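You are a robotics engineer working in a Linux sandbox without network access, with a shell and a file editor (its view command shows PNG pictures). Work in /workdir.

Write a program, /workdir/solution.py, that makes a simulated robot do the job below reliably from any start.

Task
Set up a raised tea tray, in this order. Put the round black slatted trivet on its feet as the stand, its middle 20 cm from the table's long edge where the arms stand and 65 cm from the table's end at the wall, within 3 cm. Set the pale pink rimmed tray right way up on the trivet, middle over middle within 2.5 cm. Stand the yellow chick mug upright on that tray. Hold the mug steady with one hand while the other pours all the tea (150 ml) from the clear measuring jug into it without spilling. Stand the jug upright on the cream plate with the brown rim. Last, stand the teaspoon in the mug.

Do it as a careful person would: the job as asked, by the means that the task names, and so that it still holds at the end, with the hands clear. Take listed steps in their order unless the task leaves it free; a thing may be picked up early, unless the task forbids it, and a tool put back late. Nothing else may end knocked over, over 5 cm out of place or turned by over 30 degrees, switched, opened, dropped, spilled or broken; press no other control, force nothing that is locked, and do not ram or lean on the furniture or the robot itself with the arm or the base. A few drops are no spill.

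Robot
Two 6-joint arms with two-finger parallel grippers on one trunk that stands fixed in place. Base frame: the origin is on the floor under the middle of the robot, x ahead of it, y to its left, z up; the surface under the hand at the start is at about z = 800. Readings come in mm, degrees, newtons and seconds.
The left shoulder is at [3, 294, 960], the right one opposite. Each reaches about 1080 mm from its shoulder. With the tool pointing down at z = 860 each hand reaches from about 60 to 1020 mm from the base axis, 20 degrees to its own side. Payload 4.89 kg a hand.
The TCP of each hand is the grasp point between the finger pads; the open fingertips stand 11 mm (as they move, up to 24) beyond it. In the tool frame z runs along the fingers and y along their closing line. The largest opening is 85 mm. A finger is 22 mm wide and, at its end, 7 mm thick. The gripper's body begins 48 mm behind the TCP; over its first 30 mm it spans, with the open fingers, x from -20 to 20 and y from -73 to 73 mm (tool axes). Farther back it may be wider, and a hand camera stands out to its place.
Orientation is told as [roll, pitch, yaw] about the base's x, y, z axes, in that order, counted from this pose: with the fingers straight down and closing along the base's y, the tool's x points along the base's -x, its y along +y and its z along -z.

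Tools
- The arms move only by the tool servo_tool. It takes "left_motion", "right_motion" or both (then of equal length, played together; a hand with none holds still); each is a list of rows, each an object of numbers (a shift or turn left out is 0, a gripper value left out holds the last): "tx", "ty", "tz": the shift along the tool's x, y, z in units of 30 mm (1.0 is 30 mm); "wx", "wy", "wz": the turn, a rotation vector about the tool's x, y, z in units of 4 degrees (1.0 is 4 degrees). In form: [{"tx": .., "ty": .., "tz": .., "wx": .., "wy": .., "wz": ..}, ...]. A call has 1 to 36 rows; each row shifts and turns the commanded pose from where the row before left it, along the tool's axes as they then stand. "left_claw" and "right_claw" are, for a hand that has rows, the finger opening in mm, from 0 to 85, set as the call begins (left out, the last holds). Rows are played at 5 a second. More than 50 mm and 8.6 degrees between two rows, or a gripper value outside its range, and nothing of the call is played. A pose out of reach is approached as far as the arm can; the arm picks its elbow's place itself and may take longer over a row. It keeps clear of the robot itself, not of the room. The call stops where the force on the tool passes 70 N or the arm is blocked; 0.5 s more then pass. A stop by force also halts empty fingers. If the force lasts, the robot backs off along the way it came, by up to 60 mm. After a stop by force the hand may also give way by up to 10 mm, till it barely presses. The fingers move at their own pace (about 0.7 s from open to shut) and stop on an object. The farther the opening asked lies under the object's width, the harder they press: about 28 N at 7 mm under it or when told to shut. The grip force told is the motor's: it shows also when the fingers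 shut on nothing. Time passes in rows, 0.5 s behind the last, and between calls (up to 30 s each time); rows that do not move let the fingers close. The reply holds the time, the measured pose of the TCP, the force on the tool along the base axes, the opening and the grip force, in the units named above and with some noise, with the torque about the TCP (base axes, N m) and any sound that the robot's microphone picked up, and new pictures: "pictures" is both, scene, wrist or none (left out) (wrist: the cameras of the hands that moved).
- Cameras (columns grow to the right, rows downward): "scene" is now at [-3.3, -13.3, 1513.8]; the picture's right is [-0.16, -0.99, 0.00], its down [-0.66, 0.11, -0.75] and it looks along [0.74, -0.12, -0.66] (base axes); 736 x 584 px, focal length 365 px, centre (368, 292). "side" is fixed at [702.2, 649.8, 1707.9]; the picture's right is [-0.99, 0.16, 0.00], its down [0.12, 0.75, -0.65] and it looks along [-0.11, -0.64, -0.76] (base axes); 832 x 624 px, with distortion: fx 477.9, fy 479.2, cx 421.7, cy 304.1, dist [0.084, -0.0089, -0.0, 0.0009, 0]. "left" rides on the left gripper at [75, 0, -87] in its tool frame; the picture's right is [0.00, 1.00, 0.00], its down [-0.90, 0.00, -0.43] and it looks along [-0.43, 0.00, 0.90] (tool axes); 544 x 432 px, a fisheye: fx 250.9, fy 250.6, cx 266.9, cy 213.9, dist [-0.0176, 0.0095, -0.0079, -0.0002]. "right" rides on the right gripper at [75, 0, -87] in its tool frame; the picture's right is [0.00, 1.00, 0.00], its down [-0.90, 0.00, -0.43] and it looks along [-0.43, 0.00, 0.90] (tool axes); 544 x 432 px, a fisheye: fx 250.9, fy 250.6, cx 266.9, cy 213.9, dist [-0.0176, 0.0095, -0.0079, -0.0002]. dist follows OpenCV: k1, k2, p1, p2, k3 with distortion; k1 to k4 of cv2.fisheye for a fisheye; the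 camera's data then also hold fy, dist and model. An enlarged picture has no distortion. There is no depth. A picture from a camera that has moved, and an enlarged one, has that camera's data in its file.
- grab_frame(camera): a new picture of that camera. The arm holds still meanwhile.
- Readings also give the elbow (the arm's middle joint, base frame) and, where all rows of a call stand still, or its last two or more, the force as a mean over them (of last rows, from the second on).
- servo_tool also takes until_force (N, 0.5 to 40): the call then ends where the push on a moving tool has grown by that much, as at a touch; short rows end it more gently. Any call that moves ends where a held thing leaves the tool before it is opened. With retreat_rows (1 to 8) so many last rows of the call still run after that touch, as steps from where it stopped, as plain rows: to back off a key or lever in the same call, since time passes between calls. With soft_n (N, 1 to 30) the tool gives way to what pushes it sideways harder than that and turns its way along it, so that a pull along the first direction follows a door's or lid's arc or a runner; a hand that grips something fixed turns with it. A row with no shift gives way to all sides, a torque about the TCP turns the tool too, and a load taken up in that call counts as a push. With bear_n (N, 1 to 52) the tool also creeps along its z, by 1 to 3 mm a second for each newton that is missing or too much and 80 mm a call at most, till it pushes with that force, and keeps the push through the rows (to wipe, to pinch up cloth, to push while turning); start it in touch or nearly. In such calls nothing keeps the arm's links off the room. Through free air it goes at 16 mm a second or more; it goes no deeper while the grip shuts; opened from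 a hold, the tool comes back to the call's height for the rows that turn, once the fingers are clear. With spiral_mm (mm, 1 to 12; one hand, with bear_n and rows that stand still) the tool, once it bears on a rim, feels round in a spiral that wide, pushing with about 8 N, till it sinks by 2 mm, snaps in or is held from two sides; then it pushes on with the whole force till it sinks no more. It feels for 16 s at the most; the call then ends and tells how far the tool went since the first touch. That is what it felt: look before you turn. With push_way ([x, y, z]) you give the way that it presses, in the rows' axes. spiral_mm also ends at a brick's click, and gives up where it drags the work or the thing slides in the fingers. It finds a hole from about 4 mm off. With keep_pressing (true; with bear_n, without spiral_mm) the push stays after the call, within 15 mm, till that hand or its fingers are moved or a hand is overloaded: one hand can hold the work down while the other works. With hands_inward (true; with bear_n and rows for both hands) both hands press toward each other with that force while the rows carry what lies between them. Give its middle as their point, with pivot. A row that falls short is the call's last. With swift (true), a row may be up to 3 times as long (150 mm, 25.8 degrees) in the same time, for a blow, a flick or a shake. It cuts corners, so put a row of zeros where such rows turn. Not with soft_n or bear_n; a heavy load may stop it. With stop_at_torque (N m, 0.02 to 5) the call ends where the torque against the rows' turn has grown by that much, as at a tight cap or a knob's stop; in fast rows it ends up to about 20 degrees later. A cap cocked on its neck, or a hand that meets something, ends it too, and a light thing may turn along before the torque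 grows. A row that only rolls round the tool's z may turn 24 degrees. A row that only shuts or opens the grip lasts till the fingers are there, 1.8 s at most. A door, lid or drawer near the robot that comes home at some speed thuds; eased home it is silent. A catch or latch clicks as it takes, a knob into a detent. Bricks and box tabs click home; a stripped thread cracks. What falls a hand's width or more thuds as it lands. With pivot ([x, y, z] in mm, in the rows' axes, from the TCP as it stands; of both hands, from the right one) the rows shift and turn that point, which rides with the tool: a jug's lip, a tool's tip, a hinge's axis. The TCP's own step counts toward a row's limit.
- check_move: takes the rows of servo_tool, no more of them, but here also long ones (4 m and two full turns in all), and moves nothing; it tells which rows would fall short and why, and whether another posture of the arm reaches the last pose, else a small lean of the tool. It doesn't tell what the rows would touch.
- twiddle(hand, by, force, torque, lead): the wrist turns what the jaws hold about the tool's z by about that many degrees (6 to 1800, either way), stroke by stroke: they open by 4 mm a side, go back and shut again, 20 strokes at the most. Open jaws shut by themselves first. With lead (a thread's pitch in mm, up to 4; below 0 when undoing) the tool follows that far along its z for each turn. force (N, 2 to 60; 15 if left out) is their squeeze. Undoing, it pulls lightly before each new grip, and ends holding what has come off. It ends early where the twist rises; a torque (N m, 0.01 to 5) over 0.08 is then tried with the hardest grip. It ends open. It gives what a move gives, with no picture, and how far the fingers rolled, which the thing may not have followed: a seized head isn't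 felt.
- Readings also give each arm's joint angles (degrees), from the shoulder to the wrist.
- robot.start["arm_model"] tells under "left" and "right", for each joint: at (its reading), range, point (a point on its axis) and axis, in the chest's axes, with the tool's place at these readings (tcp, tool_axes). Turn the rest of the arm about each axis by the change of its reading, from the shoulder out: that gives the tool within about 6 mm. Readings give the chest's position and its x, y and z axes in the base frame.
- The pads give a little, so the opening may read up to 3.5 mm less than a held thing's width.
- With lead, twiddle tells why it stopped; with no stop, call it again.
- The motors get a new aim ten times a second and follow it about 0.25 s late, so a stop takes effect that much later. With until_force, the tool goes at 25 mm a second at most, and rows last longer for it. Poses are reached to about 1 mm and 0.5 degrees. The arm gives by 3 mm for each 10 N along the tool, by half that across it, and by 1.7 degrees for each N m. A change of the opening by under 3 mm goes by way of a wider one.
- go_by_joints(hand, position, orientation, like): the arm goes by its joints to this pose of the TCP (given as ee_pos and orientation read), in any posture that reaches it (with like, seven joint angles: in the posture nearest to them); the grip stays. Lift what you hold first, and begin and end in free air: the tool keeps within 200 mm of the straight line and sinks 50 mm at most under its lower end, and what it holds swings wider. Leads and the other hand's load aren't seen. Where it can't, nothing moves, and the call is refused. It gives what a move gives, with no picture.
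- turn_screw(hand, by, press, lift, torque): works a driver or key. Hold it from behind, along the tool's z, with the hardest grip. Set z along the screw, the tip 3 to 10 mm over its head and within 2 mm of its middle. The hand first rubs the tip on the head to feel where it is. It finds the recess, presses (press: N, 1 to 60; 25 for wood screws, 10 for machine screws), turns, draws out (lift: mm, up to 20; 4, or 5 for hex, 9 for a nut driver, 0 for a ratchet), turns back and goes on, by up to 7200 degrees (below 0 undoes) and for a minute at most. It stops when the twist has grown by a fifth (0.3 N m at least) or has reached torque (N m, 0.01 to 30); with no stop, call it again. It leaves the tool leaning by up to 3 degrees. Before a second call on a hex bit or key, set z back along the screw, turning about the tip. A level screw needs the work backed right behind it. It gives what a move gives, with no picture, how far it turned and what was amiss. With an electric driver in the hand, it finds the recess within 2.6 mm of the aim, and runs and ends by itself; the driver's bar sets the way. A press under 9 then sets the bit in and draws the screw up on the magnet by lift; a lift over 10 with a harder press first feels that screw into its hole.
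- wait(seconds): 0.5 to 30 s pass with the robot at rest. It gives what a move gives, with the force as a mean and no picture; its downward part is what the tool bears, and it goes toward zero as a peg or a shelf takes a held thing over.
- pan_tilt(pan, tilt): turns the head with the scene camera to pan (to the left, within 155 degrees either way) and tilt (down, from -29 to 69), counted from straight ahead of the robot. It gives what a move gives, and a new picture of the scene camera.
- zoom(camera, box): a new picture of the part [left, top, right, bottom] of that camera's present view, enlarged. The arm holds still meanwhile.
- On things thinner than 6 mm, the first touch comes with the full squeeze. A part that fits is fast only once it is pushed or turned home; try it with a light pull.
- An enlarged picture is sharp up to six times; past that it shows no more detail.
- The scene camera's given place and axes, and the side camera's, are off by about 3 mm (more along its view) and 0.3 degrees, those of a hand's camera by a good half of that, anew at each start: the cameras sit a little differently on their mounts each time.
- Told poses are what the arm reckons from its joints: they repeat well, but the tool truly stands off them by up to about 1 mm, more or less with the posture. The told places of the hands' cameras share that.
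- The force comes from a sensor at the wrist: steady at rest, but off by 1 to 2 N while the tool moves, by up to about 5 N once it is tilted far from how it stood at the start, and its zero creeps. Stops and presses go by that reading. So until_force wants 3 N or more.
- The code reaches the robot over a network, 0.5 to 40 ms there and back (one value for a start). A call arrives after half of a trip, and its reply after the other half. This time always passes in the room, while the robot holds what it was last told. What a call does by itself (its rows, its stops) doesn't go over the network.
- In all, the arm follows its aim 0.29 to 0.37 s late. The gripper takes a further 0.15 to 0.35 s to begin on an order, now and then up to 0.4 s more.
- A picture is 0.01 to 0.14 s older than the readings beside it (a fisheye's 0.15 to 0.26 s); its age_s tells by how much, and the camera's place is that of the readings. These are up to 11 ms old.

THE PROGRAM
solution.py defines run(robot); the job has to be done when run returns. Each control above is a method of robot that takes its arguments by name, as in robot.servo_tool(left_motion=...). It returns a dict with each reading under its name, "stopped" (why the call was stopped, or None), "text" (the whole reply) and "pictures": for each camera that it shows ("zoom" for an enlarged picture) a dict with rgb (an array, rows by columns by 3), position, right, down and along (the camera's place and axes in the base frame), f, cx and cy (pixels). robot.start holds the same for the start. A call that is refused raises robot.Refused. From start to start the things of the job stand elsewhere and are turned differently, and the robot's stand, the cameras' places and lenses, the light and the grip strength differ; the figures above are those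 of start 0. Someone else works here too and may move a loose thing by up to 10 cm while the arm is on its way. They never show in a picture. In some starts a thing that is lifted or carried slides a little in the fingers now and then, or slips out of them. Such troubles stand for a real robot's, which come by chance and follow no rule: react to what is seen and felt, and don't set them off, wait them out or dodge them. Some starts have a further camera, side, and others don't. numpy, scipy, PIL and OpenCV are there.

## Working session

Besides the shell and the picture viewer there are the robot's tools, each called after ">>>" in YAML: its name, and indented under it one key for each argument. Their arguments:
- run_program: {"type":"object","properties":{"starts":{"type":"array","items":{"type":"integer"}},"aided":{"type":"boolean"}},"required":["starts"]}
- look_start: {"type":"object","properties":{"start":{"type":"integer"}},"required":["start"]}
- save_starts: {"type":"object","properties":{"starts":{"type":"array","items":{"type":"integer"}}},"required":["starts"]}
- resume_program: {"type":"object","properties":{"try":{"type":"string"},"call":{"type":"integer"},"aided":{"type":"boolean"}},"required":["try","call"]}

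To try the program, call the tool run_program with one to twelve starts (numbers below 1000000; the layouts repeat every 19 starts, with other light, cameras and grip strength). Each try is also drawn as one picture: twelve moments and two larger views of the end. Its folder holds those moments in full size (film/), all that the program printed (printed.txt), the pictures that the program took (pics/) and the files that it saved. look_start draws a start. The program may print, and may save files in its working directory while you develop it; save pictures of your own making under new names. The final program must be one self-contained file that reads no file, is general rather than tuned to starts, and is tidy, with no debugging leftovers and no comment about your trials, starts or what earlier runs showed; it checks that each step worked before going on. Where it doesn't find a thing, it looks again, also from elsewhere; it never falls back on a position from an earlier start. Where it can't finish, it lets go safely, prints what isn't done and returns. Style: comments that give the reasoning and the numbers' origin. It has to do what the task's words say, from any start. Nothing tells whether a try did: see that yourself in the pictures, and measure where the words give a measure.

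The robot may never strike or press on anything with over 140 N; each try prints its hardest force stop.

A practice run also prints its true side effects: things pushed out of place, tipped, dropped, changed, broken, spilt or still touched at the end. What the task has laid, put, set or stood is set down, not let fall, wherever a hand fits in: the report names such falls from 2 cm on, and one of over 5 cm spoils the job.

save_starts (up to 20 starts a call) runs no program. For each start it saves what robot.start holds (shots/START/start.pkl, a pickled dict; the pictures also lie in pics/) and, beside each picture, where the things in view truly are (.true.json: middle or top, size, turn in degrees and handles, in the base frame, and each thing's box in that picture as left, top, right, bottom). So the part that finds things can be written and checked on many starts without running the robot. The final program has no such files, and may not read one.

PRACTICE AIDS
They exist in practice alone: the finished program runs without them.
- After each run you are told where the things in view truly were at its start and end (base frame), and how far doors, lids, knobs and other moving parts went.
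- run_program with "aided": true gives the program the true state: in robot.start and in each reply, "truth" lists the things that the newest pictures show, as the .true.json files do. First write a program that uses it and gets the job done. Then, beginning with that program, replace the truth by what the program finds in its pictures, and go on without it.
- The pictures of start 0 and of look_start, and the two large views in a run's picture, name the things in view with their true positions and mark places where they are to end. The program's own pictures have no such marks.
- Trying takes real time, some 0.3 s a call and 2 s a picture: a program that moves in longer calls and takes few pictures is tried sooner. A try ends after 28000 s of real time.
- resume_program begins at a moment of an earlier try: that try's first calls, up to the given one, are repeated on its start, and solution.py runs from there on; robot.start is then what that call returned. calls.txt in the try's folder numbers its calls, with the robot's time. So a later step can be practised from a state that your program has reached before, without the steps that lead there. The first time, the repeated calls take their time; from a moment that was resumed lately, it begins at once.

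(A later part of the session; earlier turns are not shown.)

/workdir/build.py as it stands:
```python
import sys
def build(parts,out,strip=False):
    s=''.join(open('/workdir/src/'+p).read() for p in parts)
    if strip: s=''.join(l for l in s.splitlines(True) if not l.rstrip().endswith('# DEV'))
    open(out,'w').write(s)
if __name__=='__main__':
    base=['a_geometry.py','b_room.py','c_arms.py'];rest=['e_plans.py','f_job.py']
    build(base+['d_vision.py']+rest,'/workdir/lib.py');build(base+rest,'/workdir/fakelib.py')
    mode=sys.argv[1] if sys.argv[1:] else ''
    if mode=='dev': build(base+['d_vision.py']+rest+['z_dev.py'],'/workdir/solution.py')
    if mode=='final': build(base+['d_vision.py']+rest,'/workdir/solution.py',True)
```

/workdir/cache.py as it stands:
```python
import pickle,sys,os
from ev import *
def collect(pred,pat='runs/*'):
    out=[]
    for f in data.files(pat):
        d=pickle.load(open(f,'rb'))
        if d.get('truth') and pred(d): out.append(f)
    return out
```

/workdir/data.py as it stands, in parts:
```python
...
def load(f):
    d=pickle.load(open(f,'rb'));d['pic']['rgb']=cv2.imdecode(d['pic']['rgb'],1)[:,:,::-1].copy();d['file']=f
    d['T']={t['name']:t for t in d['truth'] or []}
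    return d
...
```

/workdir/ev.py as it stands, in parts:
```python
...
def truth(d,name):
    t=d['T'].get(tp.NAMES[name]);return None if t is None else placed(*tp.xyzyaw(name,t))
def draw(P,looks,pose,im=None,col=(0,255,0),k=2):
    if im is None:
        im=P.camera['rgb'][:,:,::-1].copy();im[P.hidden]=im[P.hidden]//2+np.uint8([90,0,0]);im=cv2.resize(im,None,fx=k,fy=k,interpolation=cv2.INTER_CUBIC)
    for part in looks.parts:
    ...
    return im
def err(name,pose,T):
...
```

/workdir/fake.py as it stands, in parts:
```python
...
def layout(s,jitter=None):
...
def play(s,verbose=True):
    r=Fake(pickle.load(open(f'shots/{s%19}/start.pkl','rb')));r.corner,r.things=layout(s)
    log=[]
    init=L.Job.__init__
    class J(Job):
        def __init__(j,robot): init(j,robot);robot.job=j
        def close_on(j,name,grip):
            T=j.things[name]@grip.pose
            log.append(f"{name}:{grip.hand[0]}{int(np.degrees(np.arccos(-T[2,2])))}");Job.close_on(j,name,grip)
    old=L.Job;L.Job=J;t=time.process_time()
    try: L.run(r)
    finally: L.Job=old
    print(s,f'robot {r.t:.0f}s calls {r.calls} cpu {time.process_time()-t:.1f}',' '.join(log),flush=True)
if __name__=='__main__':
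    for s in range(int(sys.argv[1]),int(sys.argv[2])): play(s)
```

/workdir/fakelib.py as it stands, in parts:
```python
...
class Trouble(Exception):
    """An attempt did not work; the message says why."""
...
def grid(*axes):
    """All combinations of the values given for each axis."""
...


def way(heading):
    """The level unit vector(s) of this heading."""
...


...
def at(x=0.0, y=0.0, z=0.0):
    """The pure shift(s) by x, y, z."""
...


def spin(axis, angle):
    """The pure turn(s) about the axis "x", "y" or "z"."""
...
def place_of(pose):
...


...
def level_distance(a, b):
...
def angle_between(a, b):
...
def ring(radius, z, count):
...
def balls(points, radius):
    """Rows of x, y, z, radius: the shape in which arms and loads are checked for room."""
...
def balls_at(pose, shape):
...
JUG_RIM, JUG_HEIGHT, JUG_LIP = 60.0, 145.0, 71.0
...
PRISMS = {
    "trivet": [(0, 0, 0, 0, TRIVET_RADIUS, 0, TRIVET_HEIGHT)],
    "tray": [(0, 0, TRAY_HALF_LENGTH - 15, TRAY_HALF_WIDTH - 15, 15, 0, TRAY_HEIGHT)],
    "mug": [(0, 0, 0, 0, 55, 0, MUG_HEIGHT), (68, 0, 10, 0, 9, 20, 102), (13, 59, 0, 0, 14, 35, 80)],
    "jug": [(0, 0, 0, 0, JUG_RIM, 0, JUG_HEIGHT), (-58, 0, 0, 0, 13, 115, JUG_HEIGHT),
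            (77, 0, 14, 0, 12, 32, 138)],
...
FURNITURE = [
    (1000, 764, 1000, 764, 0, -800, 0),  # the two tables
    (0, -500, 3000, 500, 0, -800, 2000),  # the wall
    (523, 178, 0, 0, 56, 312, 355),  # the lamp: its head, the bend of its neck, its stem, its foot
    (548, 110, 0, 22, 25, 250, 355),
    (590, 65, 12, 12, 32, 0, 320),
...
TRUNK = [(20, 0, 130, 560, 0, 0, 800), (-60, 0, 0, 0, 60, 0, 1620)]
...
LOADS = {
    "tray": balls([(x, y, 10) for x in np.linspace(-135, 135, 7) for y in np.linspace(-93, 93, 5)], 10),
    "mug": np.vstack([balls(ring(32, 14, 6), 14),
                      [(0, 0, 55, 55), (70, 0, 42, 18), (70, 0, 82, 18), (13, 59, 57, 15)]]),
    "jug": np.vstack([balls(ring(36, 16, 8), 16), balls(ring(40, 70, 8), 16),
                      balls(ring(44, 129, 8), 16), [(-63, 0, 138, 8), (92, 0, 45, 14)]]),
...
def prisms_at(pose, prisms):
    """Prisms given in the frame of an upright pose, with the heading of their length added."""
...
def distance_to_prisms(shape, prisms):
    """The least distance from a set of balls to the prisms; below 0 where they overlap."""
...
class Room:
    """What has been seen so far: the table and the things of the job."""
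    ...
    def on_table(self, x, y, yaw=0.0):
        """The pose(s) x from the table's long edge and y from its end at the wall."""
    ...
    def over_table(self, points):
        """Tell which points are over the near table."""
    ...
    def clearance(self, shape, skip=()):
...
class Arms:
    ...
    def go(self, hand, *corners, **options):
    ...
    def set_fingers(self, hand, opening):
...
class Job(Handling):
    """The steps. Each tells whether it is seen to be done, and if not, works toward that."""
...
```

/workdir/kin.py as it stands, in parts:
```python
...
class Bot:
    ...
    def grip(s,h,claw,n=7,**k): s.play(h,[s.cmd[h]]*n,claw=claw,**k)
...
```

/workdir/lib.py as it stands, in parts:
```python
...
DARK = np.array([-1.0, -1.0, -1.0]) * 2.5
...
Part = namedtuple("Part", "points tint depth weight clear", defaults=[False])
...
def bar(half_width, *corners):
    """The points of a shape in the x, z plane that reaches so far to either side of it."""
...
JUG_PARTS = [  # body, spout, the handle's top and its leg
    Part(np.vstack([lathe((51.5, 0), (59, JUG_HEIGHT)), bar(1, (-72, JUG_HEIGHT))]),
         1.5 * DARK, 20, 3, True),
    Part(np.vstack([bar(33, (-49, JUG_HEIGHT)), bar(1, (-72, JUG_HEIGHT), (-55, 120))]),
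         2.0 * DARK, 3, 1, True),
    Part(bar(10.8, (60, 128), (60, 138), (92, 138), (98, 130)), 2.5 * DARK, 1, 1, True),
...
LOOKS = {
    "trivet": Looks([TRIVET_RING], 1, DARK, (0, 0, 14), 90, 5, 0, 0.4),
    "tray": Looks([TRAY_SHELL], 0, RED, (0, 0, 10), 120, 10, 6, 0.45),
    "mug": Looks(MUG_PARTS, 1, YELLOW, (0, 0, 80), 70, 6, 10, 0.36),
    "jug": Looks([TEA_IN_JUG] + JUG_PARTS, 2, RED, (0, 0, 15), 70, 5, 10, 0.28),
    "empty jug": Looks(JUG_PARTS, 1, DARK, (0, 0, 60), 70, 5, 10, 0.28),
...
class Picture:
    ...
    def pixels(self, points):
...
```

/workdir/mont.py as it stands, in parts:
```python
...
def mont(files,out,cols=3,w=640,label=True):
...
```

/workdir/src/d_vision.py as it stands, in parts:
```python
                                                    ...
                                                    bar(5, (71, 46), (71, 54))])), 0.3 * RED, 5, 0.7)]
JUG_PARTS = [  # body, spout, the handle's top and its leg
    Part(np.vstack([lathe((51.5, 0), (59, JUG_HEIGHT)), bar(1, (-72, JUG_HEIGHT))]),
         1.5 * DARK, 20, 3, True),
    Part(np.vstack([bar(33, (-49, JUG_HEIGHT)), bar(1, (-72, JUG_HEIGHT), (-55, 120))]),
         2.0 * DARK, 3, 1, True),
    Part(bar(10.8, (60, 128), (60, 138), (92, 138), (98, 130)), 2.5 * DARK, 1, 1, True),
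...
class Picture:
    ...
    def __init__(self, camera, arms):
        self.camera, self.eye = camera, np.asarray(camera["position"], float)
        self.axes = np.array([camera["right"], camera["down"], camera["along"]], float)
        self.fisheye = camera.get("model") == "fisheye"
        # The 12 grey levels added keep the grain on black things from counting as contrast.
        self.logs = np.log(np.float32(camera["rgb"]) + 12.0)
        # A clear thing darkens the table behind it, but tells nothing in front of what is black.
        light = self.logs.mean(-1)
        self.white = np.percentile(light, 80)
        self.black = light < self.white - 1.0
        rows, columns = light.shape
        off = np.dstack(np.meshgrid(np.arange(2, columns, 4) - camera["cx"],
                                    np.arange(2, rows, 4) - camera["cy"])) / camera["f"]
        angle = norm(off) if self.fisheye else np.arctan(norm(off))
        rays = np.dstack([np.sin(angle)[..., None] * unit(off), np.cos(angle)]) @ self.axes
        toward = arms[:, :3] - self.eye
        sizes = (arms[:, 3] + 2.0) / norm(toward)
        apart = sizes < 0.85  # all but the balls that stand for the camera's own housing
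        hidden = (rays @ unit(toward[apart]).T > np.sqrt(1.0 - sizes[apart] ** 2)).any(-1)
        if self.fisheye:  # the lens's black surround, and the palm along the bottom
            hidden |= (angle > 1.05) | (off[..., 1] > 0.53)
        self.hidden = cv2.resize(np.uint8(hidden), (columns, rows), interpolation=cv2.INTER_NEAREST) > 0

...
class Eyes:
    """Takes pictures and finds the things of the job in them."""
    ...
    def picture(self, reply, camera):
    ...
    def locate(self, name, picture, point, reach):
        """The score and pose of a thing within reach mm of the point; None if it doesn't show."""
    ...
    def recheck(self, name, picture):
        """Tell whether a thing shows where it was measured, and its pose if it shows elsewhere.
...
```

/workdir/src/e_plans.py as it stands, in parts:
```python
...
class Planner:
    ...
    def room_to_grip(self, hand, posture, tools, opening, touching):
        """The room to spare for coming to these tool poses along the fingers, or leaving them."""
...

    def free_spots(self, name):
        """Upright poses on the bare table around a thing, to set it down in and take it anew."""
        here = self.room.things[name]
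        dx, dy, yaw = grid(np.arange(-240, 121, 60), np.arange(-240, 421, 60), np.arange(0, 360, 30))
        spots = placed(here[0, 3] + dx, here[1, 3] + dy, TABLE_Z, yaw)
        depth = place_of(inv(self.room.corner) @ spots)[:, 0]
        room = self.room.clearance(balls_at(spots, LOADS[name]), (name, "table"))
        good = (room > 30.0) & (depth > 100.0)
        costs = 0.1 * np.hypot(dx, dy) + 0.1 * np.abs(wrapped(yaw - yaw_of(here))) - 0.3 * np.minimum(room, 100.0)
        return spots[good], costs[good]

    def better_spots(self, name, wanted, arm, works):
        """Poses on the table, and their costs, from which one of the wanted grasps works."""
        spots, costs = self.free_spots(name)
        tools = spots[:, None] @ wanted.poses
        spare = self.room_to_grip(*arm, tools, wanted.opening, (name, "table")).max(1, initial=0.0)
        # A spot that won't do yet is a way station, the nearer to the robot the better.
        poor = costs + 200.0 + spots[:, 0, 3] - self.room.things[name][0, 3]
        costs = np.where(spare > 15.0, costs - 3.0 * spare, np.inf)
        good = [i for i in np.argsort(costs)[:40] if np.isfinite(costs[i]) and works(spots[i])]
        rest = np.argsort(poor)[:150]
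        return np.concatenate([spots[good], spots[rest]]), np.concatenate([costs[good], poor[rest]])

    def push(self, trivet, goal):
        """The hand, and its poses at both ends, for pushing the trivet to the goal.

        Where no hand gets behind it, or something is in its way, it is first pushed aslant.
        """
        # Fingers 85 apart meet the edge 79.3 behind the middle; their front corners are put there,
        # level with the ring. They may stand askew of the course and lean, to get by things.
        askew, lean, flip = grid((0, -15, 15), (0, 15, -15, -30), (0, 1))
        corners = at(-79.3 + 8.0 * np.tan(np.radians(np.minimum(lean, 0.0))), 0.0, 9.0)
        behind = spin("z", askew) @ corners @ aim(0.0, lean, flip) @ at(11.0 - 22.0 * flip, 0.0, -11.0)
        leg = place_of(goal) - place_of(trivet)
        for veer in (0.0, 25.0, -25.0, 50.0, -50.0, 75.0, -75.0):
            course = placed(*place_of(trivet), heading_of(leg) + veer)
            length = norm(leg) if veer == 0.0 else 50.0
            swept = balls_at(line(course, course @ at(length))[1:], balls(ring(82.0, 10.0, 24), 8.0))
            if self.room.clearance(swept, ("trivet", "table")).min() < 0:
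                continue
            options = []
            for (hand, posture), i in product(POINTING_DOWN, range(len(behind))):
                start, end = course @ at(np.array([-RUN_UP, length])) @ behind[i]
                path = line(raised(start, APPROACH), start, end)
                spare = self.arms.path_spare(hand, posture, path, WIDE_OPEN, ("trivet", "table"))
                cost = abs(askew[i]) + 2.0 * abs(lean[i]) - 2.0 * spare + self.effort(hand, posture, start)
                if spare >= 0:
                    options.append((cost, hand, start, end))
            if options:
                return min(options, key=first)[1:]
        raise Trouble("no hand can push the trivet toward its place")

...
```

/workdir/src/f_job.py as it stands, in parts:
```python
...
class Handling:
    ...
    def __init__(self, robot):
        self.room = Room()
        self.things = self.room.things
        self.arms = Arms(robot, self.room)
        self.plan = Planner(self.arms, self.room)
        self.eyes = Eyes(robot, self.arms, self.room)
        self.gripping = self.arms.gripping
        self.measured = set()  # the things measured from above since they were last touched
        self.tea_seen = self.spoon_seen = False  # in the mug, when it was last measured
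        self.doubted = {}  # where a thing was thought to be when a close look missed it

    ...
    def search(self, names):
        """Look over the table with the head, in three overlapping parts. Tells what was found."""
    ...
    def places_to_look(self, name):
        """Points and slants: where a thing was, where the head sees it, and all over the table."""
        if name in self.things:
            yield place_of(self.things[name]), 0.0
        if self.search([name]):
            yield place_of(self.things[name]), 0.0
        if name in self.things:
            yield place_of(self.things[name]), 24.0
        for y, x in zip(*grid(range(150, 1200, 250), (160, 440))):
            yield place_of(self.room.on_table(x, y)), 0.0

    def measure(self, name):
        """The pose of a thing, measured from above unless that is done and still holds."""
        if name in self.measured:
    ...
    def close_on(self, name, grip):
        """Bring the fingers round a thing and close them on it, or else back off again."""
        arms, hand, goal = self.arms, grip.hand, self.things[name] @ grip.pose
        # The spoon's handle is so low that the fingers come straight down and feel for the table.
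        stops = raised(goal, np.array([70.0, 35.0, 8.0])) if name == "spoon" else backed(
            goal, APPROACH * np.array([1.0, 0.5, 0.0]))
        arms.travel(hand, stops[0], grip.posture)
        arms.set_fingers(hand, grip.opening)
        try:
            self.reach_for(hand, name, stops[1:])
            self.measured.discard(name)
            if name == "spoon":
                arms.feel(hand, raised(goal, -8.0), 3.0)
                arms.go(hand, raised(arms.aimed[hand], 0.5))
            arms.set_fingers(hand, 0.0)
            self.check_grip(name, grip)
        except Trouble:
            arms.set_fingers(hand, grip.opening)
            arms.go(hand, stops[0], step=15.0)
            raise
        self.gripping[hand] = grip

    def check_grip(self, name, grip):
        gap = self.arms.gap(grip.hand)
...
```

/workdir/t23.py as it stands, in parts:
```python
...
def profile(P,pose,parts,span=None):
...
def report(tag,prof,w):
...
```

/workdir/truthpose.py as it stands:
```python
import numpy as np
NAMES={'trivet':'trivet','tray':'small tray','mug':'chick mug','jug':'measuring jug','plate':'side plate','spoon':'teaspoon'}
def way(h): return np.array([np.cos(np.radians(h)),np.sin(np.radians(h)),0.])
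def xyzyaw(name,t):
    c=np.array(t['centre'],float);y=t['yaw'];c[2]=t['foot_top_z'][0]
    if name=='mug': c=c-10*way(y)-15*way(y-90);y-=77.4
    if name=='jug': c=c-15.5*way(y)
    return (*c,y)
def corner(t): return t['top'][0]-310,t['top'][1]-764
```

```bash
cd /workdir; cat > t24.py <<'E'
from t23 import *
for f,P,pose,black in S: P.black=cv2.dilate(np.uint8(black),np.ones((7,7),np.uint8))>0
base=[profile(P,pose,JUG_PARTS) for f,P,pose,b in S]
for x0,hw,tip,z,depth,gain in [(-62,14,-72,145,3,2),(-62,12,-71,145,3,2),(-61,15,-71,145,3,3),(-63,11,-72,145,2,3),(-62,14,-72,145,3,4),(-62,13,-73,145,3,3),(-62,11,-70,145,3,3)]:
    part=Part(np.vstack([bar(hw,(x0,z)),bar(2,(tip,z))]),gain*DARK,depth,1,True)
    prof=[np.vstack([b,profile(P,pose,[part])]) for (f,P,pose,_),b in zip(S,base)]
    print(x0,hw,tip,z,depth,gain)
    for w in ([0,0,0,0,1],[3,0,1,1,2]): report('  ',prof,w)
E
python t24.py | cut -c1-220
```

```text
73
-62 14 -72 145 3 2
   [0, 0, 0, 0, 1] worst [(-0.48, '020_start115/p131_left'), (-0.12, '018_start109/p127_left'), (-0.08, '020_start118/p085_left')] 10%: 0.13 median 0.26 neg 4
   [3, 0, 1, 1, 2] worst [(-0.37, '020_start115/p131_left'), (0.37, '020_start116/p202_left'), (0.52, '020_start116/p233_left')] 10%: 1.03 median 1.81 neg 1
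-62 12 -71 145 3 2
   [0, 0, 0, 0, 1] worst [(-0.38, '020_start115/p131_left'), (-0.24, '020_start118/p085_left'), (-0.08, '018_start109/p127_left')] 10%: 0.07 median 0.27 neg 4
   [3, 0, 1, 1, 2] worst [(-0.26, '020_start115/p131_left'), (0.5, '020_start116/p202_left'), (0.63, '020_start116/p233_left')] 10%: 1.05 median 1.80 neg 1
-61 15 -71 145 3 3
   [0, 0, 0, 0, 1] worst [(-0.25, '020_start115/p131_left'), (-0.23, '020_start118/p085_left'), (0.06, '018_start109/p127_left')] 10%: 0.14 median 0.38 neg 2
   [3, 0, 1, 1, 2] worst [(-0.07, '020_start115/p131_left'), (0.76, '020_start116/p202_left'), (0.85, '020_start118/p085_left')] 10%: 1.14 median 2.02 neg 1
-63 11 -72 145 2 3
   [0, 0, 0, 0, 1] worst [(-0.66, '020_start115/p131_left'), (-0.2, '018_start109/p127_left'), (-0.08, '020_start118/p085_left')] 10%: 0.07 median 0.23 neg 6
   [3, 0, 1, 1, 2] worst [(-0.65, '020_start115/p131_left'), (0.5, '020_start116/p202_left'), (0.53, '020_start116/p233_left')] 10%: 1.04 median 1.81 neg 1
-62 14 -72 145 3 4
   [0, 0, 0, 0, 1] worst [(-0.51, '020_start115/p131_left'), (-0.08, '018_start109/p127_left'), (-0.04, '020_start118/p085_left')] 10%: 0.16 median 0.32 neg 3
   [3, 0, 1, 1, 2] worst [(-0.42, '020_start115/p131_left'), (0.46, '020_start116/p202_left'), (0.65, '020_start116/p233_left')] 10%: 1.16 median 1.97 neg 1
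-62 13 -73 145 3 3
   [0, 0, 0, 0, 1] worst [(-0.53, '020_start115/p131_left'), (-0.15, '018_start109/p127_left'), (-0.07, '020_start118/p085_left')] 10%: 0.14 median 0.27 neg 4
   [3, 0, 1, 1, 2] worst [(-0.5, '020_start115/p131_left'), (0.46, '020_start116/p202_left'), (0.6, '020_start116/p233_left')] 10%: 1.16 median 1.81 neg 1
-62 11 -70 145 3 3
   [0, 0, 0, 0, 1] worst [(-0.31, '020_start118/p085_left'), (-0.29, '020_start115/p131_left'), (-0.03, '015_start2/p085_right')] 10%: 0.09 median 0.31 neg 3
   [3, 0, 1, 1, 2] worst [(-0.2, '020_start115/p131_left'), (0.53, '020_start116/p202_left'), (0.58, '020_start116/p233_left')] 10%: 1.01 median 1.85 neg 1
```

```bash
cd /workdir; cat > t25.py <<'E'
from t23 import *
from mont import mont
ims=[]
part=Part(np.vstack([bar(15,(-61,145)),bar(2,(-71,145))]),3*DARK,3,1,True)
for f,P,pose,b in S:
    if any(k in f for k in ('115/p131','118/p085','109/p127','116/p202','015_start2/p085','103/p127')):
        im=draw(P,LOOKS['jug']._replace(parts=[part,JUG_PARTS[2]]),pose,k=4)
        u,v=P.pixels(place_of(pose@at(0,0,145)));u=int(u*4);v=int(v*4)
        ims.append(im[max(v-440,0):v+440,max(u-550,0):u+550])
mont(ims,'view/a.png',3,640)
E
python t25.py
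```

```text
73
```

View /workdir/view/a.png

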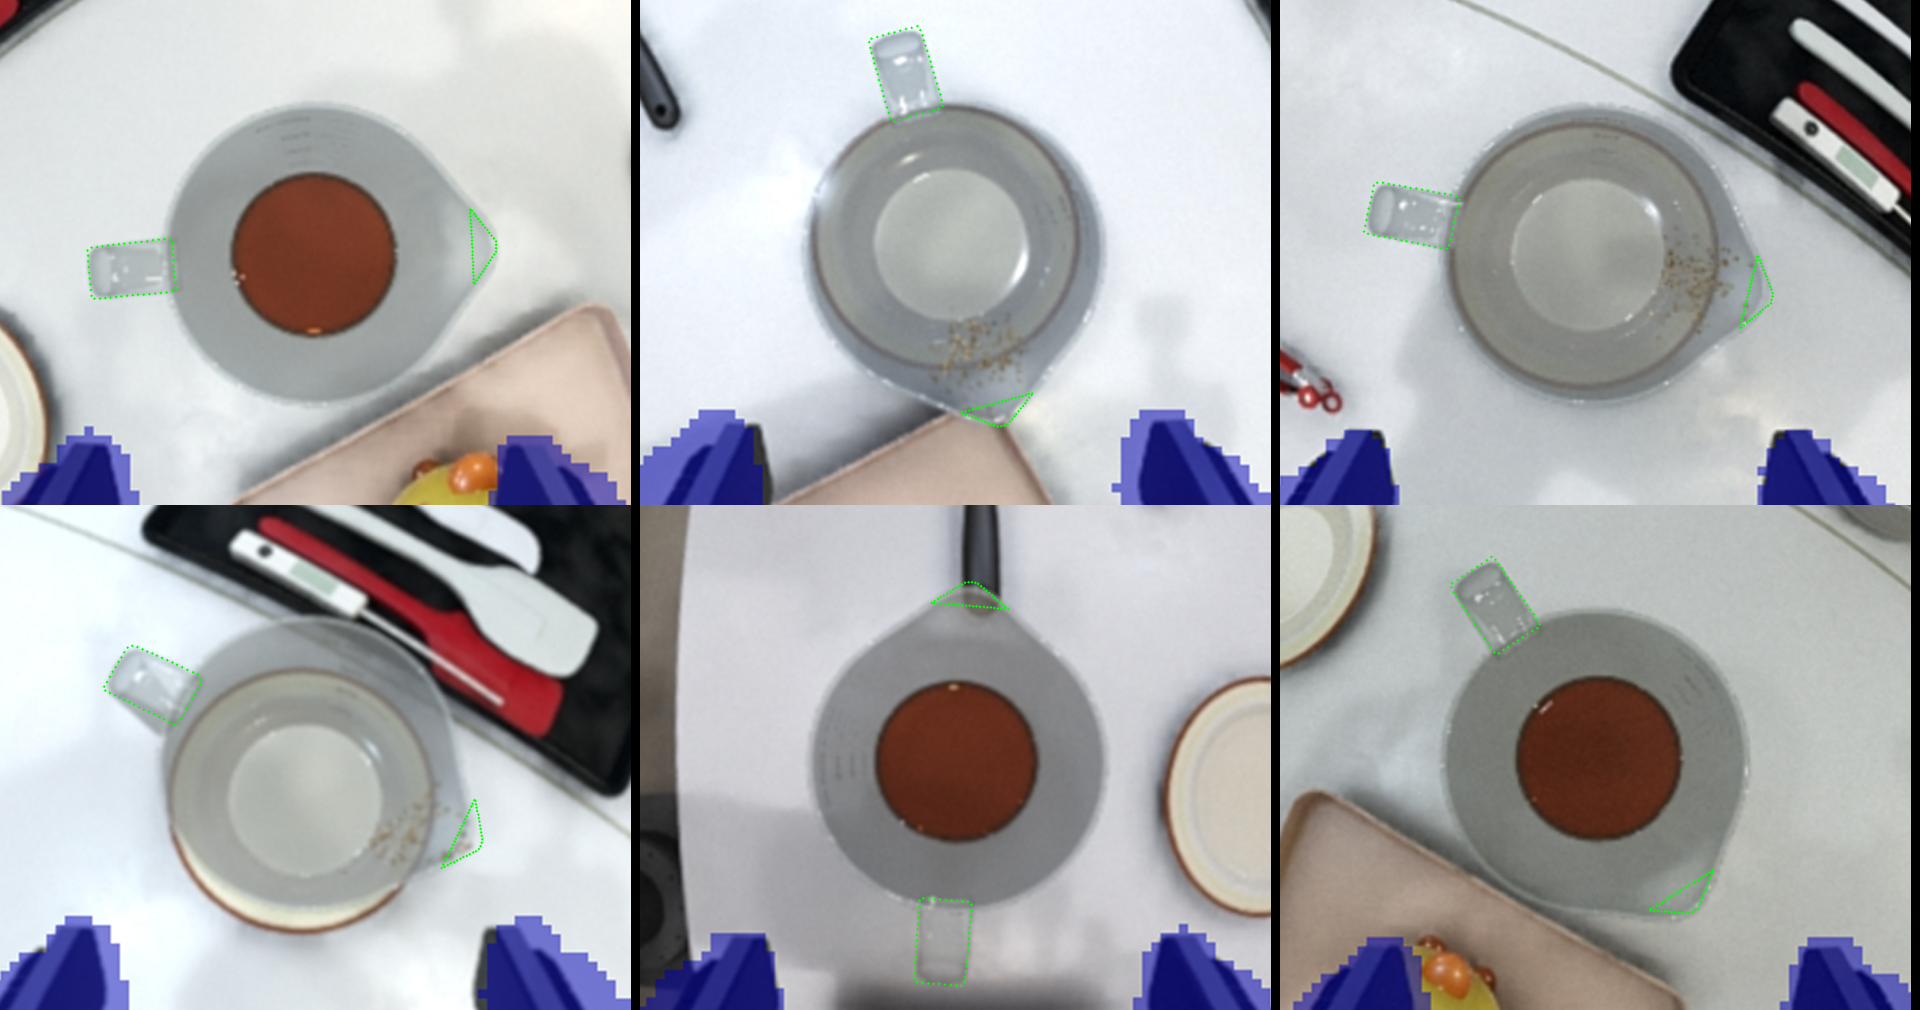

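```bash
cd /workdir; cat > edit.py <<'E'
def sub(f,a,b,n=1):
    s=open('/workdir/src/'+f).read(); assert s.count(a)>=1,(f,a); assert n==0 or s.count(a)==n,(f,a,s.count(a)); open('/workdir/src/'+f,'w').write(s.replace(a,b))
E
cat > t26.py <<'E'
from cache import *
from collections import defaultdict
name=sys.argv[1];res=defaultdict(list)
for f in collect(lambda d:'state' in d and (d['note'][0]==name and ('look_down' in d['where'] or 'reach_for' in d['where'])),sys.argv[2] if sys.argv[2:] else 'runs/*'):
    d=data.load(f);st=d['state'];room=Room();room.corner=st['corner'];room.things=dict(st['things']);room.jug_emptied=st['emptied'];E=Eyes(None,None,room)
    P=picture(d);T=truth(d,name)
    if T is None or name not in room.things: continue
    if 'look_down' in d['where']:
        r=E.locate(name,P,place_of(room.things[name]),220)
        res['top'+str(st['emptied'])].append((r[0],*err(name,r[1],T),f[14:-4]) if r else (0,99,99,f[14:-4]))
    elif max(err(name,room.things[name],T)[0],abs(err(name,room.things[name],T)[1]))<6:
        r=E.recheck(name,P);res['close'].append((E.dbg[0],E.dbg[0]-E.dbg[1],0 if r[0] and r[1] is None else 99,f[14:-4]))
for k,v in res.items():
    a=np.array([x[:3] for x in v]);print(k,len(v),'score min/10%/med',np.percentile(a[:,0],[0,10,50]).round(2),'2nd min/med/max',np.percentile(a[:,1],[0,50,100]).round(2),'3rd max',np.abs(a[:,2]).max().round(1))
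    for x in v:
        if abs(x[2])>4 or (k!='close' and x[1]>4): print('   ',np.round(x[:3],2),x[3])
E
python t26.py jug; python - <<'E'
from edit import sub
sub('d_vision.py','''    Part(np.vstack([bar(33, (-49, JUG_HEIGHT)), bar(1, (-72, JUG_HEIGHT), (-55, 120))]),
         2.0 * DARK, 3, 1, True),''','''    Part(np.vstack([bar(15, (-61, JUG_HEIGHT)), bar(2, (-JUG_LIP, JUG_HEIGHT))]),
         3.0 * DARK, 3, 1.5, True),''')
sub('d_vision.py',"# body, spout, the handle's","# body, the spout's tip, the handle's")
sub('d_vision.py','self.black = light < self.white - 1.0','self.black = cv2.dilate(np.uint8(light < self.white - 1.0), np.ones((7, 7), np.uint8)) > 0')
sub('f_job.py','''        self.doubted = {}''','''        self.misses = Counter()  # failed tries at a thing since it was last gripped
        self.doubted = {}''')
sub('f_job.py','''        """Points and slants: where a thing was, where the head sees it, and all over the table."""
        if name in self.things:
            yield place_of(self.things[name]), 0.0
        if self.search([name]):
            yield place_of(self.things[name]), 0.0
        if name in self.things:
            yield place_of(self.things[name]), 24.0
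''','''        """Points and slants: where a thing was, where the head sees it, and all over the table.

        The view that led to a miss may mislead again, so each miss changes the slant.
        """
        slant = 12.0 * (self.misses[name] % 3)
        if name in self.things:
            yield place_of(self.things[name]), slant
        if self.search([name]):
            yield place_of(self.things[name]), slant
        if name in self.things:
            yield place_of(self.things[name]), 0.0 if slant else 24.0
''')
sub('f_job.py','''        except Trouble:
            arms.set_fingers(hand, grip.opening)
            arms.go(hand, stops[0], step=15.0)
            raise
        self.gripping[hand] = grip
''','''        except Trouble:
            self.misses[name] += 1
            arms.set_fingers(hand, grip.opening)
            arms.go(hand, stops[0], step=15.0)
            raise
        self.gripping[hand], self.misses[name] = grip, 0
''')
E
python build.py; python t26.py jug
```

```text
topFalse 50 score min/10%/med [0.5  0.54 0.61] 2nd min/med/max [0.1  1.76 5.51] 3rd max 178.1
    [0.61 5.51 0.13] 018_start102/p067_right
    [ 0.6   4.14 -0.62] 018_start106/p096_left
    [  0.54   1.41 172.88] 020_start116/p083_left
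    [5.400e-01 1.000e-01 1.745e+02] 020_start116/p114_left
    [  0.53   0.23 175.12] 020_start116/p140_left
    [  0.53   1.1  177.75] 020_start116/p171_left
    [  0.54   1.37 177.75] 020_start116/p202_left
    [  0.53   0.69 178.12] 020_start116/p233_left
    [   0.54    0.2  -176.  ] 020_start116/p264_left
    [0.61 5.15 0.12] 020_start121/p070_left
    [0.6  4.21 0.5 ] 020_start121/p087_left
close 129 score min/10%/med [0.2  0.25 0.32] 2nd min/med/max [-0.01  0.18  0.52] 3rd max 0.0
topTrue 23 score min/10%/med [0.33 0.48 0.52] 2nd min/med/max [0.5  2.48 7.51] 3rd max 142.4
    [0.49 5.11 0.62] 018_start103/p127_left
    [ 0.47  5.42 -0.25] 018_start108/p127_left
    [  0.33   7.51 -72.62] 020_start115/p131_left
    [  0.41   3.6  142.38] 020_start122/p131_left
topFalse 50 score min/10%/med [0.52 0.54 0.63] 2nd min/med/max [0.28 1.75 5.08] 3rd max 1.2
    [0.63 5.08 0.13] 018_start102/p067_right
    [0.64 4.91 0.12] 020_start121/p070_left
    [ 0.63  4.1  -0.12] 020_start121/p087_left
close 129 score min/10%/med [0.19 0.25 0.32] 2nd min/med/max [-0.1   0.17  0.48] 3rd max 99.0
    [ 2.3e-01 -4.0e-02  9.9e+01] 018_start103/p100_left
    [ 2.3e-01 -5.0e-02  9.9e+01] 018_start108/p100_left
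    [ 0.19 -0.1  99.  ] 020_start117/p114_left
topTrue 23 score min/10%/med [0.36 0.52 0.55] 2nd min/med/max [0.47 2.04 4.43] 3rd max 65.1
    [ 0.58  4.43 -0.12] 018_start105/p136_left
    [  0.36   2.66 -65.12] 020_start115/p131_left
```

```bash
cd /workdir; cat > t27.py <<'E'
from cache import *
rng=np.random.default_rng(0);out=[]
F=collect(lambda d:'state' in d and 'reach_for' in d['where'])
for f in F[int(sys.argv[1])::2]:
    d=data.load(f);name=d['note'][0];st=d['state'];room=Room();room.corner=st['corner'];room.things=dict(st['things']);room.jug_emptied=st['emptied'];E=Eyes(None,None,room)
    P=picture(d);T=truth(d,name);K=room.things[name]
    if T is None or err(name,K,T)[0]>7 or abs(err(name,K,T)[1])>8 and name!='spoon': continue
    E.recheck(name,P);a=E.dbg;b=[]
    for dist in (rng.uniform(30,60),rng.uniform(60,100)):
        room.things[name]=at(*(dist*way(rng.uniform(0,360))))@K
        E.recheck(name,P);b.append((dist,*E.dbg))
    hand=d['cam'];z=d['readings'][hand+'_ee_pos'][2]
    out.append((name+('-side' if d['where'].startswith('pour>take') or d['where'].startswith('pour>close') else ''),f[14:-4],a,b))
pickle.dump(out,open(f'close{sys.argv[1]}.pkl','wb'))
E
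(python t27.py 0 & python t27.py 1; wait); cat > t28.py <<'E'
import pickle,numpy as np
R=pickle.load(open('close0.pkl','rb'))+pickle.load(open('close1.pkl','rb'))
for n in sorted({r[0] for r in R}):
    a=np.array([r[2] for r in R if r[0]==n]);b=np.array([x for r in R if r[0]==n for x in r[3]])
    print(n,len(a),'true score',np.percentile(a[:,0],[0,5,50]).round(2),'true-rival',np.percentile(a[:,0]-a[:,1],[0,5,50]).round(2),'| moved score',np.percentile(b[:,1],[50,95,100]).round(2),'s-r',np.percentile(b[:,1]-b[:,2],[50,95,100]).round(2))
    print('     ',*[f"m{m} t{t}: false {np.sum(a[:,0]<=np.maximum(a[:,1]-m,t))} missed {np.sum(b[:,1]>np.maximum(b[:,2]-m,t))};" for m,t in ((.04,.19),(.08,.19),(.12,.18))])
E
python t28.py
```

```text
jug 60 true score [0.26 0.27 0.36] true-rival [0.01 0.12 0.32] | moved score [0.11 0.17 0.19] s-r [-0.28 -0.2  -0.13]
      m0.04 t0.19: false 0 missed 0; m0.08 t0.19: false 0 missed 0; m0.12 t0.18: false 0 missed 0;
jug-side 69 true score [0.19 0.22 0.28] true-rival [-0.1  -0.03  0.1 ] | moved score [0.12 0.17 0.2 ] s-r [-0.16 -0.08 -0.03]
      m0.04 t0.19: false 3 missed 0; m0.08 t0.19: false 1 missed 0; m0.12 t0.18: false 0 missed 2;
mug 72 true score [0.39 0.42 0.49] true-rival [0.26 0.36 0.48] | moved score [0.1  0.2  0.24] s-r [-0.4  -0.27 -0.16]
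      m0.04 t0.19: false 0 missed 0; m0.08 t0.19: false 0 missed 0; m0.12 t0.18: false 0 missed 0;
mug-side 90 true score [0.43 0.44 0.54] true-rival [0.16 0.2  0.27] | moved score [0.11 0.27 0.44] s-r [-0.42 -0.25 -0.12]
      m0.04 t0.19: false 0 missed 0; m0.08 t0.19: false 0 missed 0; m0.12 t0.18: false 0 missed 0;
spoon 135 true score [0.34 0.41 0.61] true-rival [-0.    0.09  0.3 ] | moved score [0.09 0.26 0.39] s-r [-0.46 -0.15  0.09]
      m0.04 t0.19: false 0 missed 3; m0.08 t0.19: false 0 missed 4; m0.12 t0.18: false 0 missed 8;
tray 91 true score [0.4  0.4  0.55] true-rival [0.   0.03 0.15] | moved score [0.11 0.38 0.41] s-r [-0.39 -0.16 -0.05]
      m0.04 t0.19: false 0 missed 0; m0.08 t0.19: false 0 missed 4; m0.12 t0.18: false 0 missed 6;
trivet 82 true score [0.23 0.24 0.28] true-rival [0.01 0.02 0.27] | moved score [0.13 0.17 0.23] s-r [-0.16 -0.08 -0.03]
      m0.04 t0.19: false 0 missed 1; m0.08 t0.19: false 0 missed 2; m0.12 t0.18: false 0 missed 3;
```

```bash
cd /workdir; grep -h "teaspoon (" runs/020_start114/log.txt | head -2; grep -h "teaspoon (" runs/020_start124/log.txt | head -2; grep -h "small tray (" runs/020_start117/log.txt | head -2; grep -h "trivet (" runs/020_start123/log.txt | head -2; (timeout 560 python fake.py 19 69 > f1.txt 2>&1 &  timeout 560 python fake.py 69 119 > f2.txt 2>&1; wait); cat f1.txt f2.txt | grep -c "All steps"; cat f1.txt f2.txt | uniq -c | grep -A2 -E "Trying|Not done|!!!|Error" | grep -v "All steps" | cut -c1-200
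```

```text
        teaspoon ([838.0, -85.0, 807.0], -176.0, 0, [800.0, 814.0])
        teaspoon ([907.0, -52.0, 807.0], -177.0, 18, [796.0, 819.0])
        teaspoon ([805.0, -160.0, 807.0], 118.0, 0, [800.0, 814.0])
        teaspoon ([779.0, -202.0, 807.0], 125.0, 13, [797.0, 818.0])
        small tray ([503.0, -284.0, 810.0], 90.0, 0, [800.0, 820.0])
        small tray ([534.0, -343.0, 810.0], 91.0, 0, [800.0, 820.0])
        trivet ([657.0, 91.0, 809.0], 82.0, 0, [800.0, 818.0])
        trivet ([567.0, 56.0, 809.0], 88.0, 0, [800.0, 818.0])
94
      1 Trying to stand the jug on the plate: no grip takes the jug to its place.
      1 21 robot 329s calls 112 cpu 5.1 tray:r14 mug:r0 jug:l10 mug:r50 jug:l90 jug:l4 spoon:r29
--
      1 Not done: pour the tea into the mug; stand the jug on the plate; stand the spoon in the mug.
      1 35 robot 313s calls 129 cpu 18.4 tray:l14 mug:r40 jug:r4 jug:r4 jug:r4 jug:r4 jug:r4 jug:r4 jug:r4 jug:r4
--
      1 Not done: pour the tea into the mug; stand the jug on the plate; stand the spoon in the mug.
      1 65 robot 312s calls 129 cpu 13.7 tray:l14 mug:r40 jug:r4 jug:r4 jug:r4 jug:r4 jug:r4 jug:r4 jug:r4 jug:r4
--
      8 Trying to stand the spoon in the mug: no grip takes the spoon to its place.
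      1 Not done: stand the spoon in the mug.
      1 88 robot 281s calls 89 cpu 7.2 tray:r14 mug:r10 jug:l4 mug:r50 jug:l90
--
      7 Trying to pour the tea into the mug: the right hand can't reach the mug's handle.
      1 Not done: pour the tea into the mug; stand the jug on the plate; stand the spoon in the mug.
      1 92 robot 153s calls 52 cpu 4.3 tray:l14 mug:r29 jug:r4
--
      8 Trying to stand the spoon in the mug: no grip takes the spoon to its place.
      1 Not done: stand the spoon in the mug.
      1 95 robot 254s calls 85 cpu 6.7 tray:r14 mug:r29 jug:l4 mug:r50 jug:l90
--
      7 Trying to pour the tea into the mug: the right hand can't reach the mug's handle.
      1 Not done: pour the tea into the mug; stand the jug on the plate; stand the spoon in the mug.
      1 111 robot 155s calls 53 cpu 3.9 tray:r14 mug:r20 jug:r4
```

```bash
cd /workdir; cat > t29.py <<'E'
import fake,sys,cv2,io,contextlib
from fake import *
from mont import mont
def top(room,extra=None):
    im=np.full((560,800,3),255,np.uint8);c=place_of(room.corner)
    ys,xs=np.meshgrid(c[1]+1500-np.arange(800)*2.,c[0]+750-np.arange(560)*2.)
    pts=np.stack([xs,ys,0*xs+805,0*xs],-1)[:,:,None,:]
    im[room.over_table(pts[...,0,:3].reshape(-1,3)).reshape(560,800)]=235
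    for z,col in ((810,(200,200,200)),(1130,(220,240,255))):
        pts[...,2]=z;im[distance_to_prisms(pts,prisms_at(room.corner,FURNITURE[1:]))<0]=col
    pts[...,2]=700;im[distance_to_prisms(pts,prisms_at(np.eye(4),TRUNK))<0]=100
    for th,a in ((extra or {},.3),(room.things,1)):
      for n,col in dict(trivet=(0,0,0),tray=(200,170,255),plate=(150,200,220),mug=(0,200,230),jug=(200,100,0),spoon=(0,120,0)).items():
        if n in th:
            pr=prisms_at(th[n],PRISMS[n]);pr[:,5]=0;pr[:,6]=2000;m=distance_to_prisms(pts,pr)<0;im[m]=(1-a)*im[m]+a*np.array(col)
    return im
if __name__=='__main__':
    ims=[]
    for s in map(int,sys.argv[1:]):
        keep=[];F=fake.Fake
        class G(F):
            def __init__(s,*a): F.__init__(s,*a);keep.append(s)
        fake.Fake=G
        with contextlib.redirect_stdout(io.StringIO()): fake.play(s)
        fake.Fake=F;im=top(keep[0].job.room,layout(s)[1]);cv2.putText(im,str(s),(10,40),0,1.2,(0,0,255),2);ims.append(im)
    mont(ims,'view/a.png',3,640)
E
python t29.py 35 65 88 95 92 111
```

```text
(no output)
```

View /workdir/view/a.png

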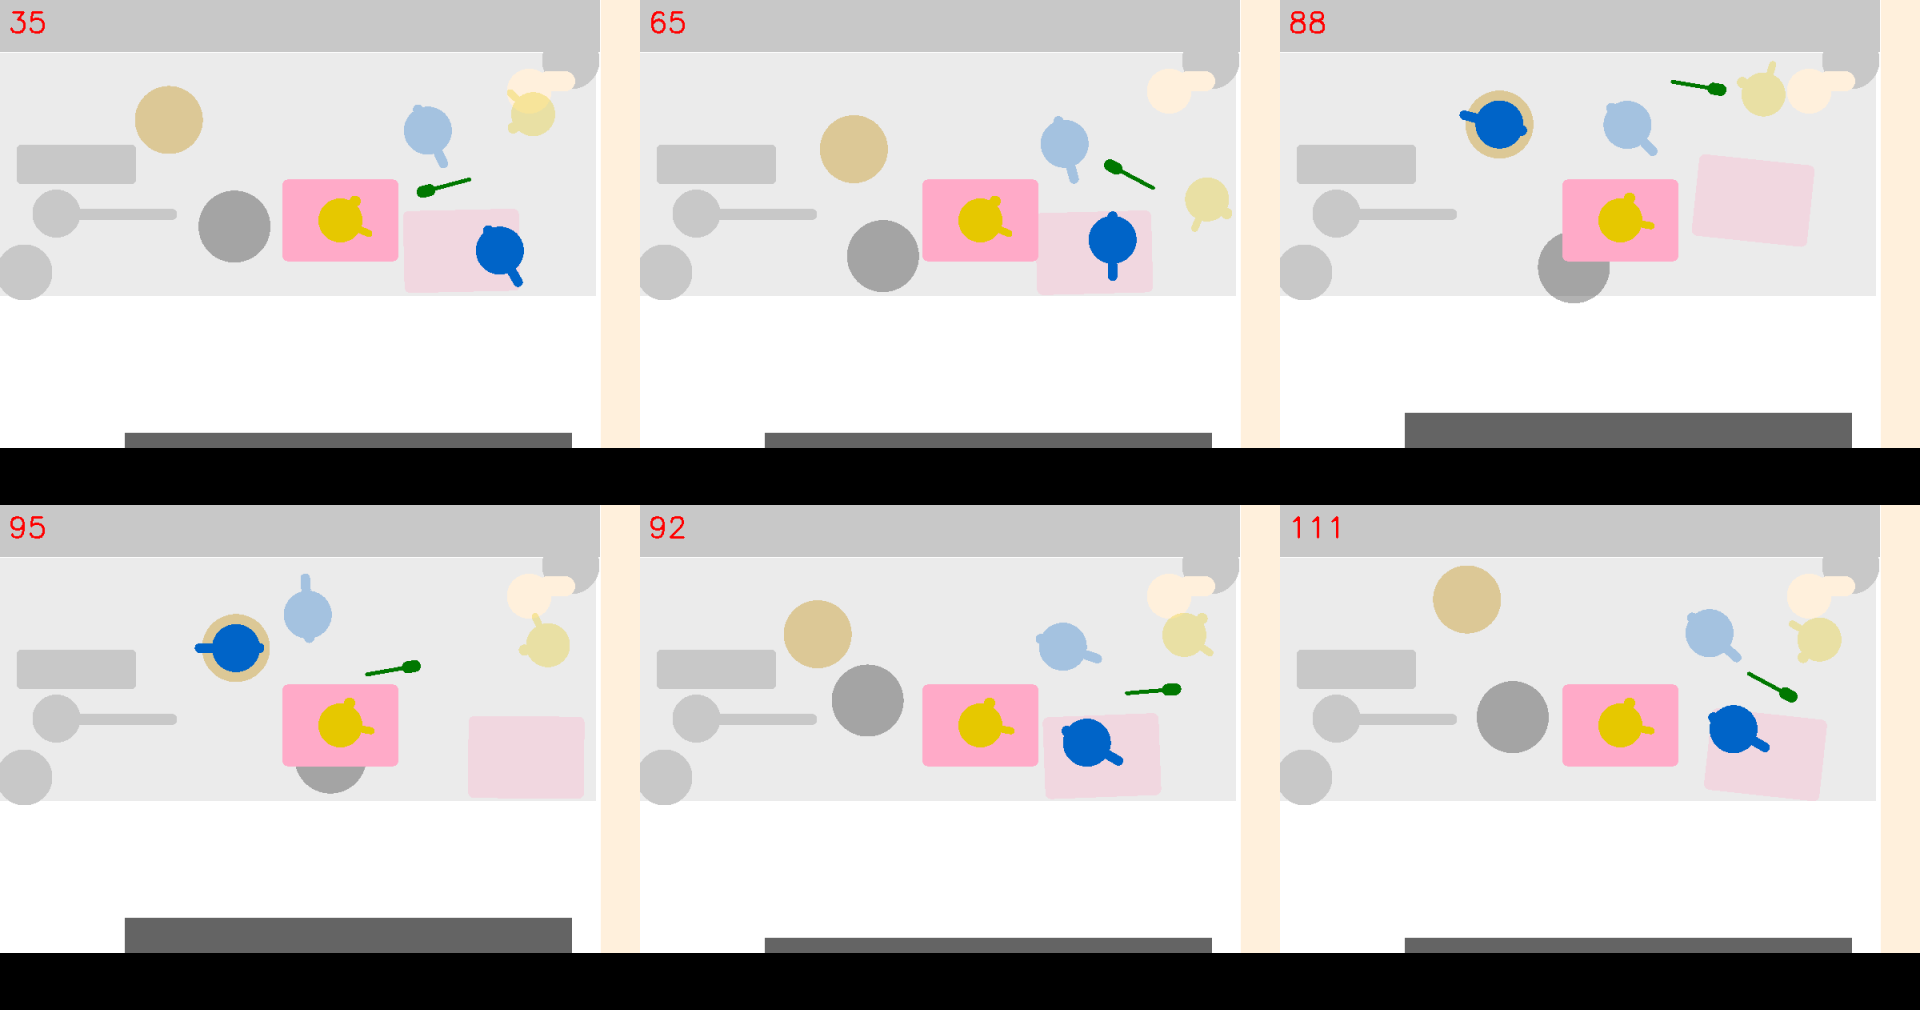

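```bash
cd /workdir; python - <<'E'
from edit import sub
s=open('src/e_plans.py').read()
a=s.index('    def free_spots');b=s.index('    def push(')
s=s[:a]+'''    def free_spots(self, name):
        """Upright poses on the bare table, and their costs, to set a thing down in."""
        here = self.room.things[name]
        spots = self.room.on_table(*grid(range(110, 540, 60), range(200, 1130, 60), range(0, 360, 30)))
        room = self.room.clearance(balls_at(spots, LOADS[name]), (name, "table"))
        costs = 0.1 * (level_distance(spots, here) + angle_between(spots, here)) - 0.3 * np.minimum(room, 100.0)
        return spots[room > 30.0], costs[room > 30.0]

    def better_spots(self, name, wanted, arm, works):
        """Poses on the table, and their costs, from which one of the wanted grasps works."""
        spots, costs = self.free_spots(name)
        tools = spots[:, None] @ wanted.poses
        spare = self.room_to_grip(*arm, tools, wanted.opening, (name, "table")).max(1, initial=0.0)
        costs = np.where(spare > 15.0, costs - 3.0 * spare, np.inf)
        good = [i for i in np.argsort(costs)[:40] if np.isfinite(costs[i]) and works(spots[i])]
        if not good:
            raise Trouble(f"no place on the table gives a better hold on the {name}")
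        # Where no grip gets it that far, a spot on the way will do for now.
        poor = 200.0 + level_distance(spots, spots[good[0]]) + 0.5 * angle_between(spots, spots[good[0]])
        rest = np.argsort(poor)[:300]
        return np.concatenate([spots[good], spots[rest]]), np.concatenate([costs[good], poor[rest]])

'''+s[b:]
open('src/e_plans.py','w').write(s)
s=open('fake.py').read()
s=s.replace("r.corner,r.things=layout(s)","r.corner,r.things=layout(s if s<1000 else s%19);rng=np.random.default_rng(s);victim=[['trivet','tray','mug','jug','spoon','jug','spoon'][rng.integers(7)]] if s>=1000 else []")
s=s.replace("""        def close_on(j,name,grip):
""","""        def mover(j,name):
            if name not in victim: return
            victim.clear()
            for k in range(100):
                P=at(*(rng.uniform(45,100)*way(rng.uniform(0,360))))@j.things[name]@spin('z',rng.uniform(-8,8))
                shape=LOADS.get(name,balls(ring(75,10,16),15))
                if j.room.clearance(balls_at(P,shape),(name,'table'))>15 and P[0,3]>r.corner[0]+70 and P[0,3]<r.corner[0]+590:
                    j.things[name]=P;log.append('MOVED-'+name);raise Trouble('mover')
        def push_trivet(j,*a): j.mover('trivet');log.append('push');Job.push_trivet(j,*a)
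        def close_on(j,name,grip):
            j.mover(name)
""")
open('fake.py','w').write(s)
E
python build.py; cat > fk.sh <<'E'
m=$(( ($1+$2)/2 ))
(timeout 570 python fake.py $1 $m > f1.txt 2>&1 &  timeout 570 python fake.py $m $2 > f2.txt 2>&1; wait); echo ok $(cat f1.txt f2.txt | grep -c "All steps") of $(cat f1.txt f2.txt | grep -c "robot"); cat f1.txt f2.txt | grep -v -E "mover.$|All steps" | uniq -c | grep -A1 -E "Trying|Not done|!!!|Error" | grep -v '^--' | cut -c1-200
E
bash fk.sh 1000 1120
```

```text
ok 119 of 120
      1 Trying to stand the jug on the plate: no grip takes the jug to its place.
      1 1005 robot 343s calls 114 cpu 13.0 push tray:r14 mug:r10 MOVED-jug jug:l4 mug:r50 jug:l90 jug:l4 spoon:r50
      7 Trying to stand the spoon in the mug: no grip takes the spoon to its place.
      1 Not done: stand the spoon in the mug.
      1 1065 robot 291s calls 90 cpu 9.7 push tray:r14 mug:r0 jug:r20 mug:r50 jug:l74 MOVED-spoon
```

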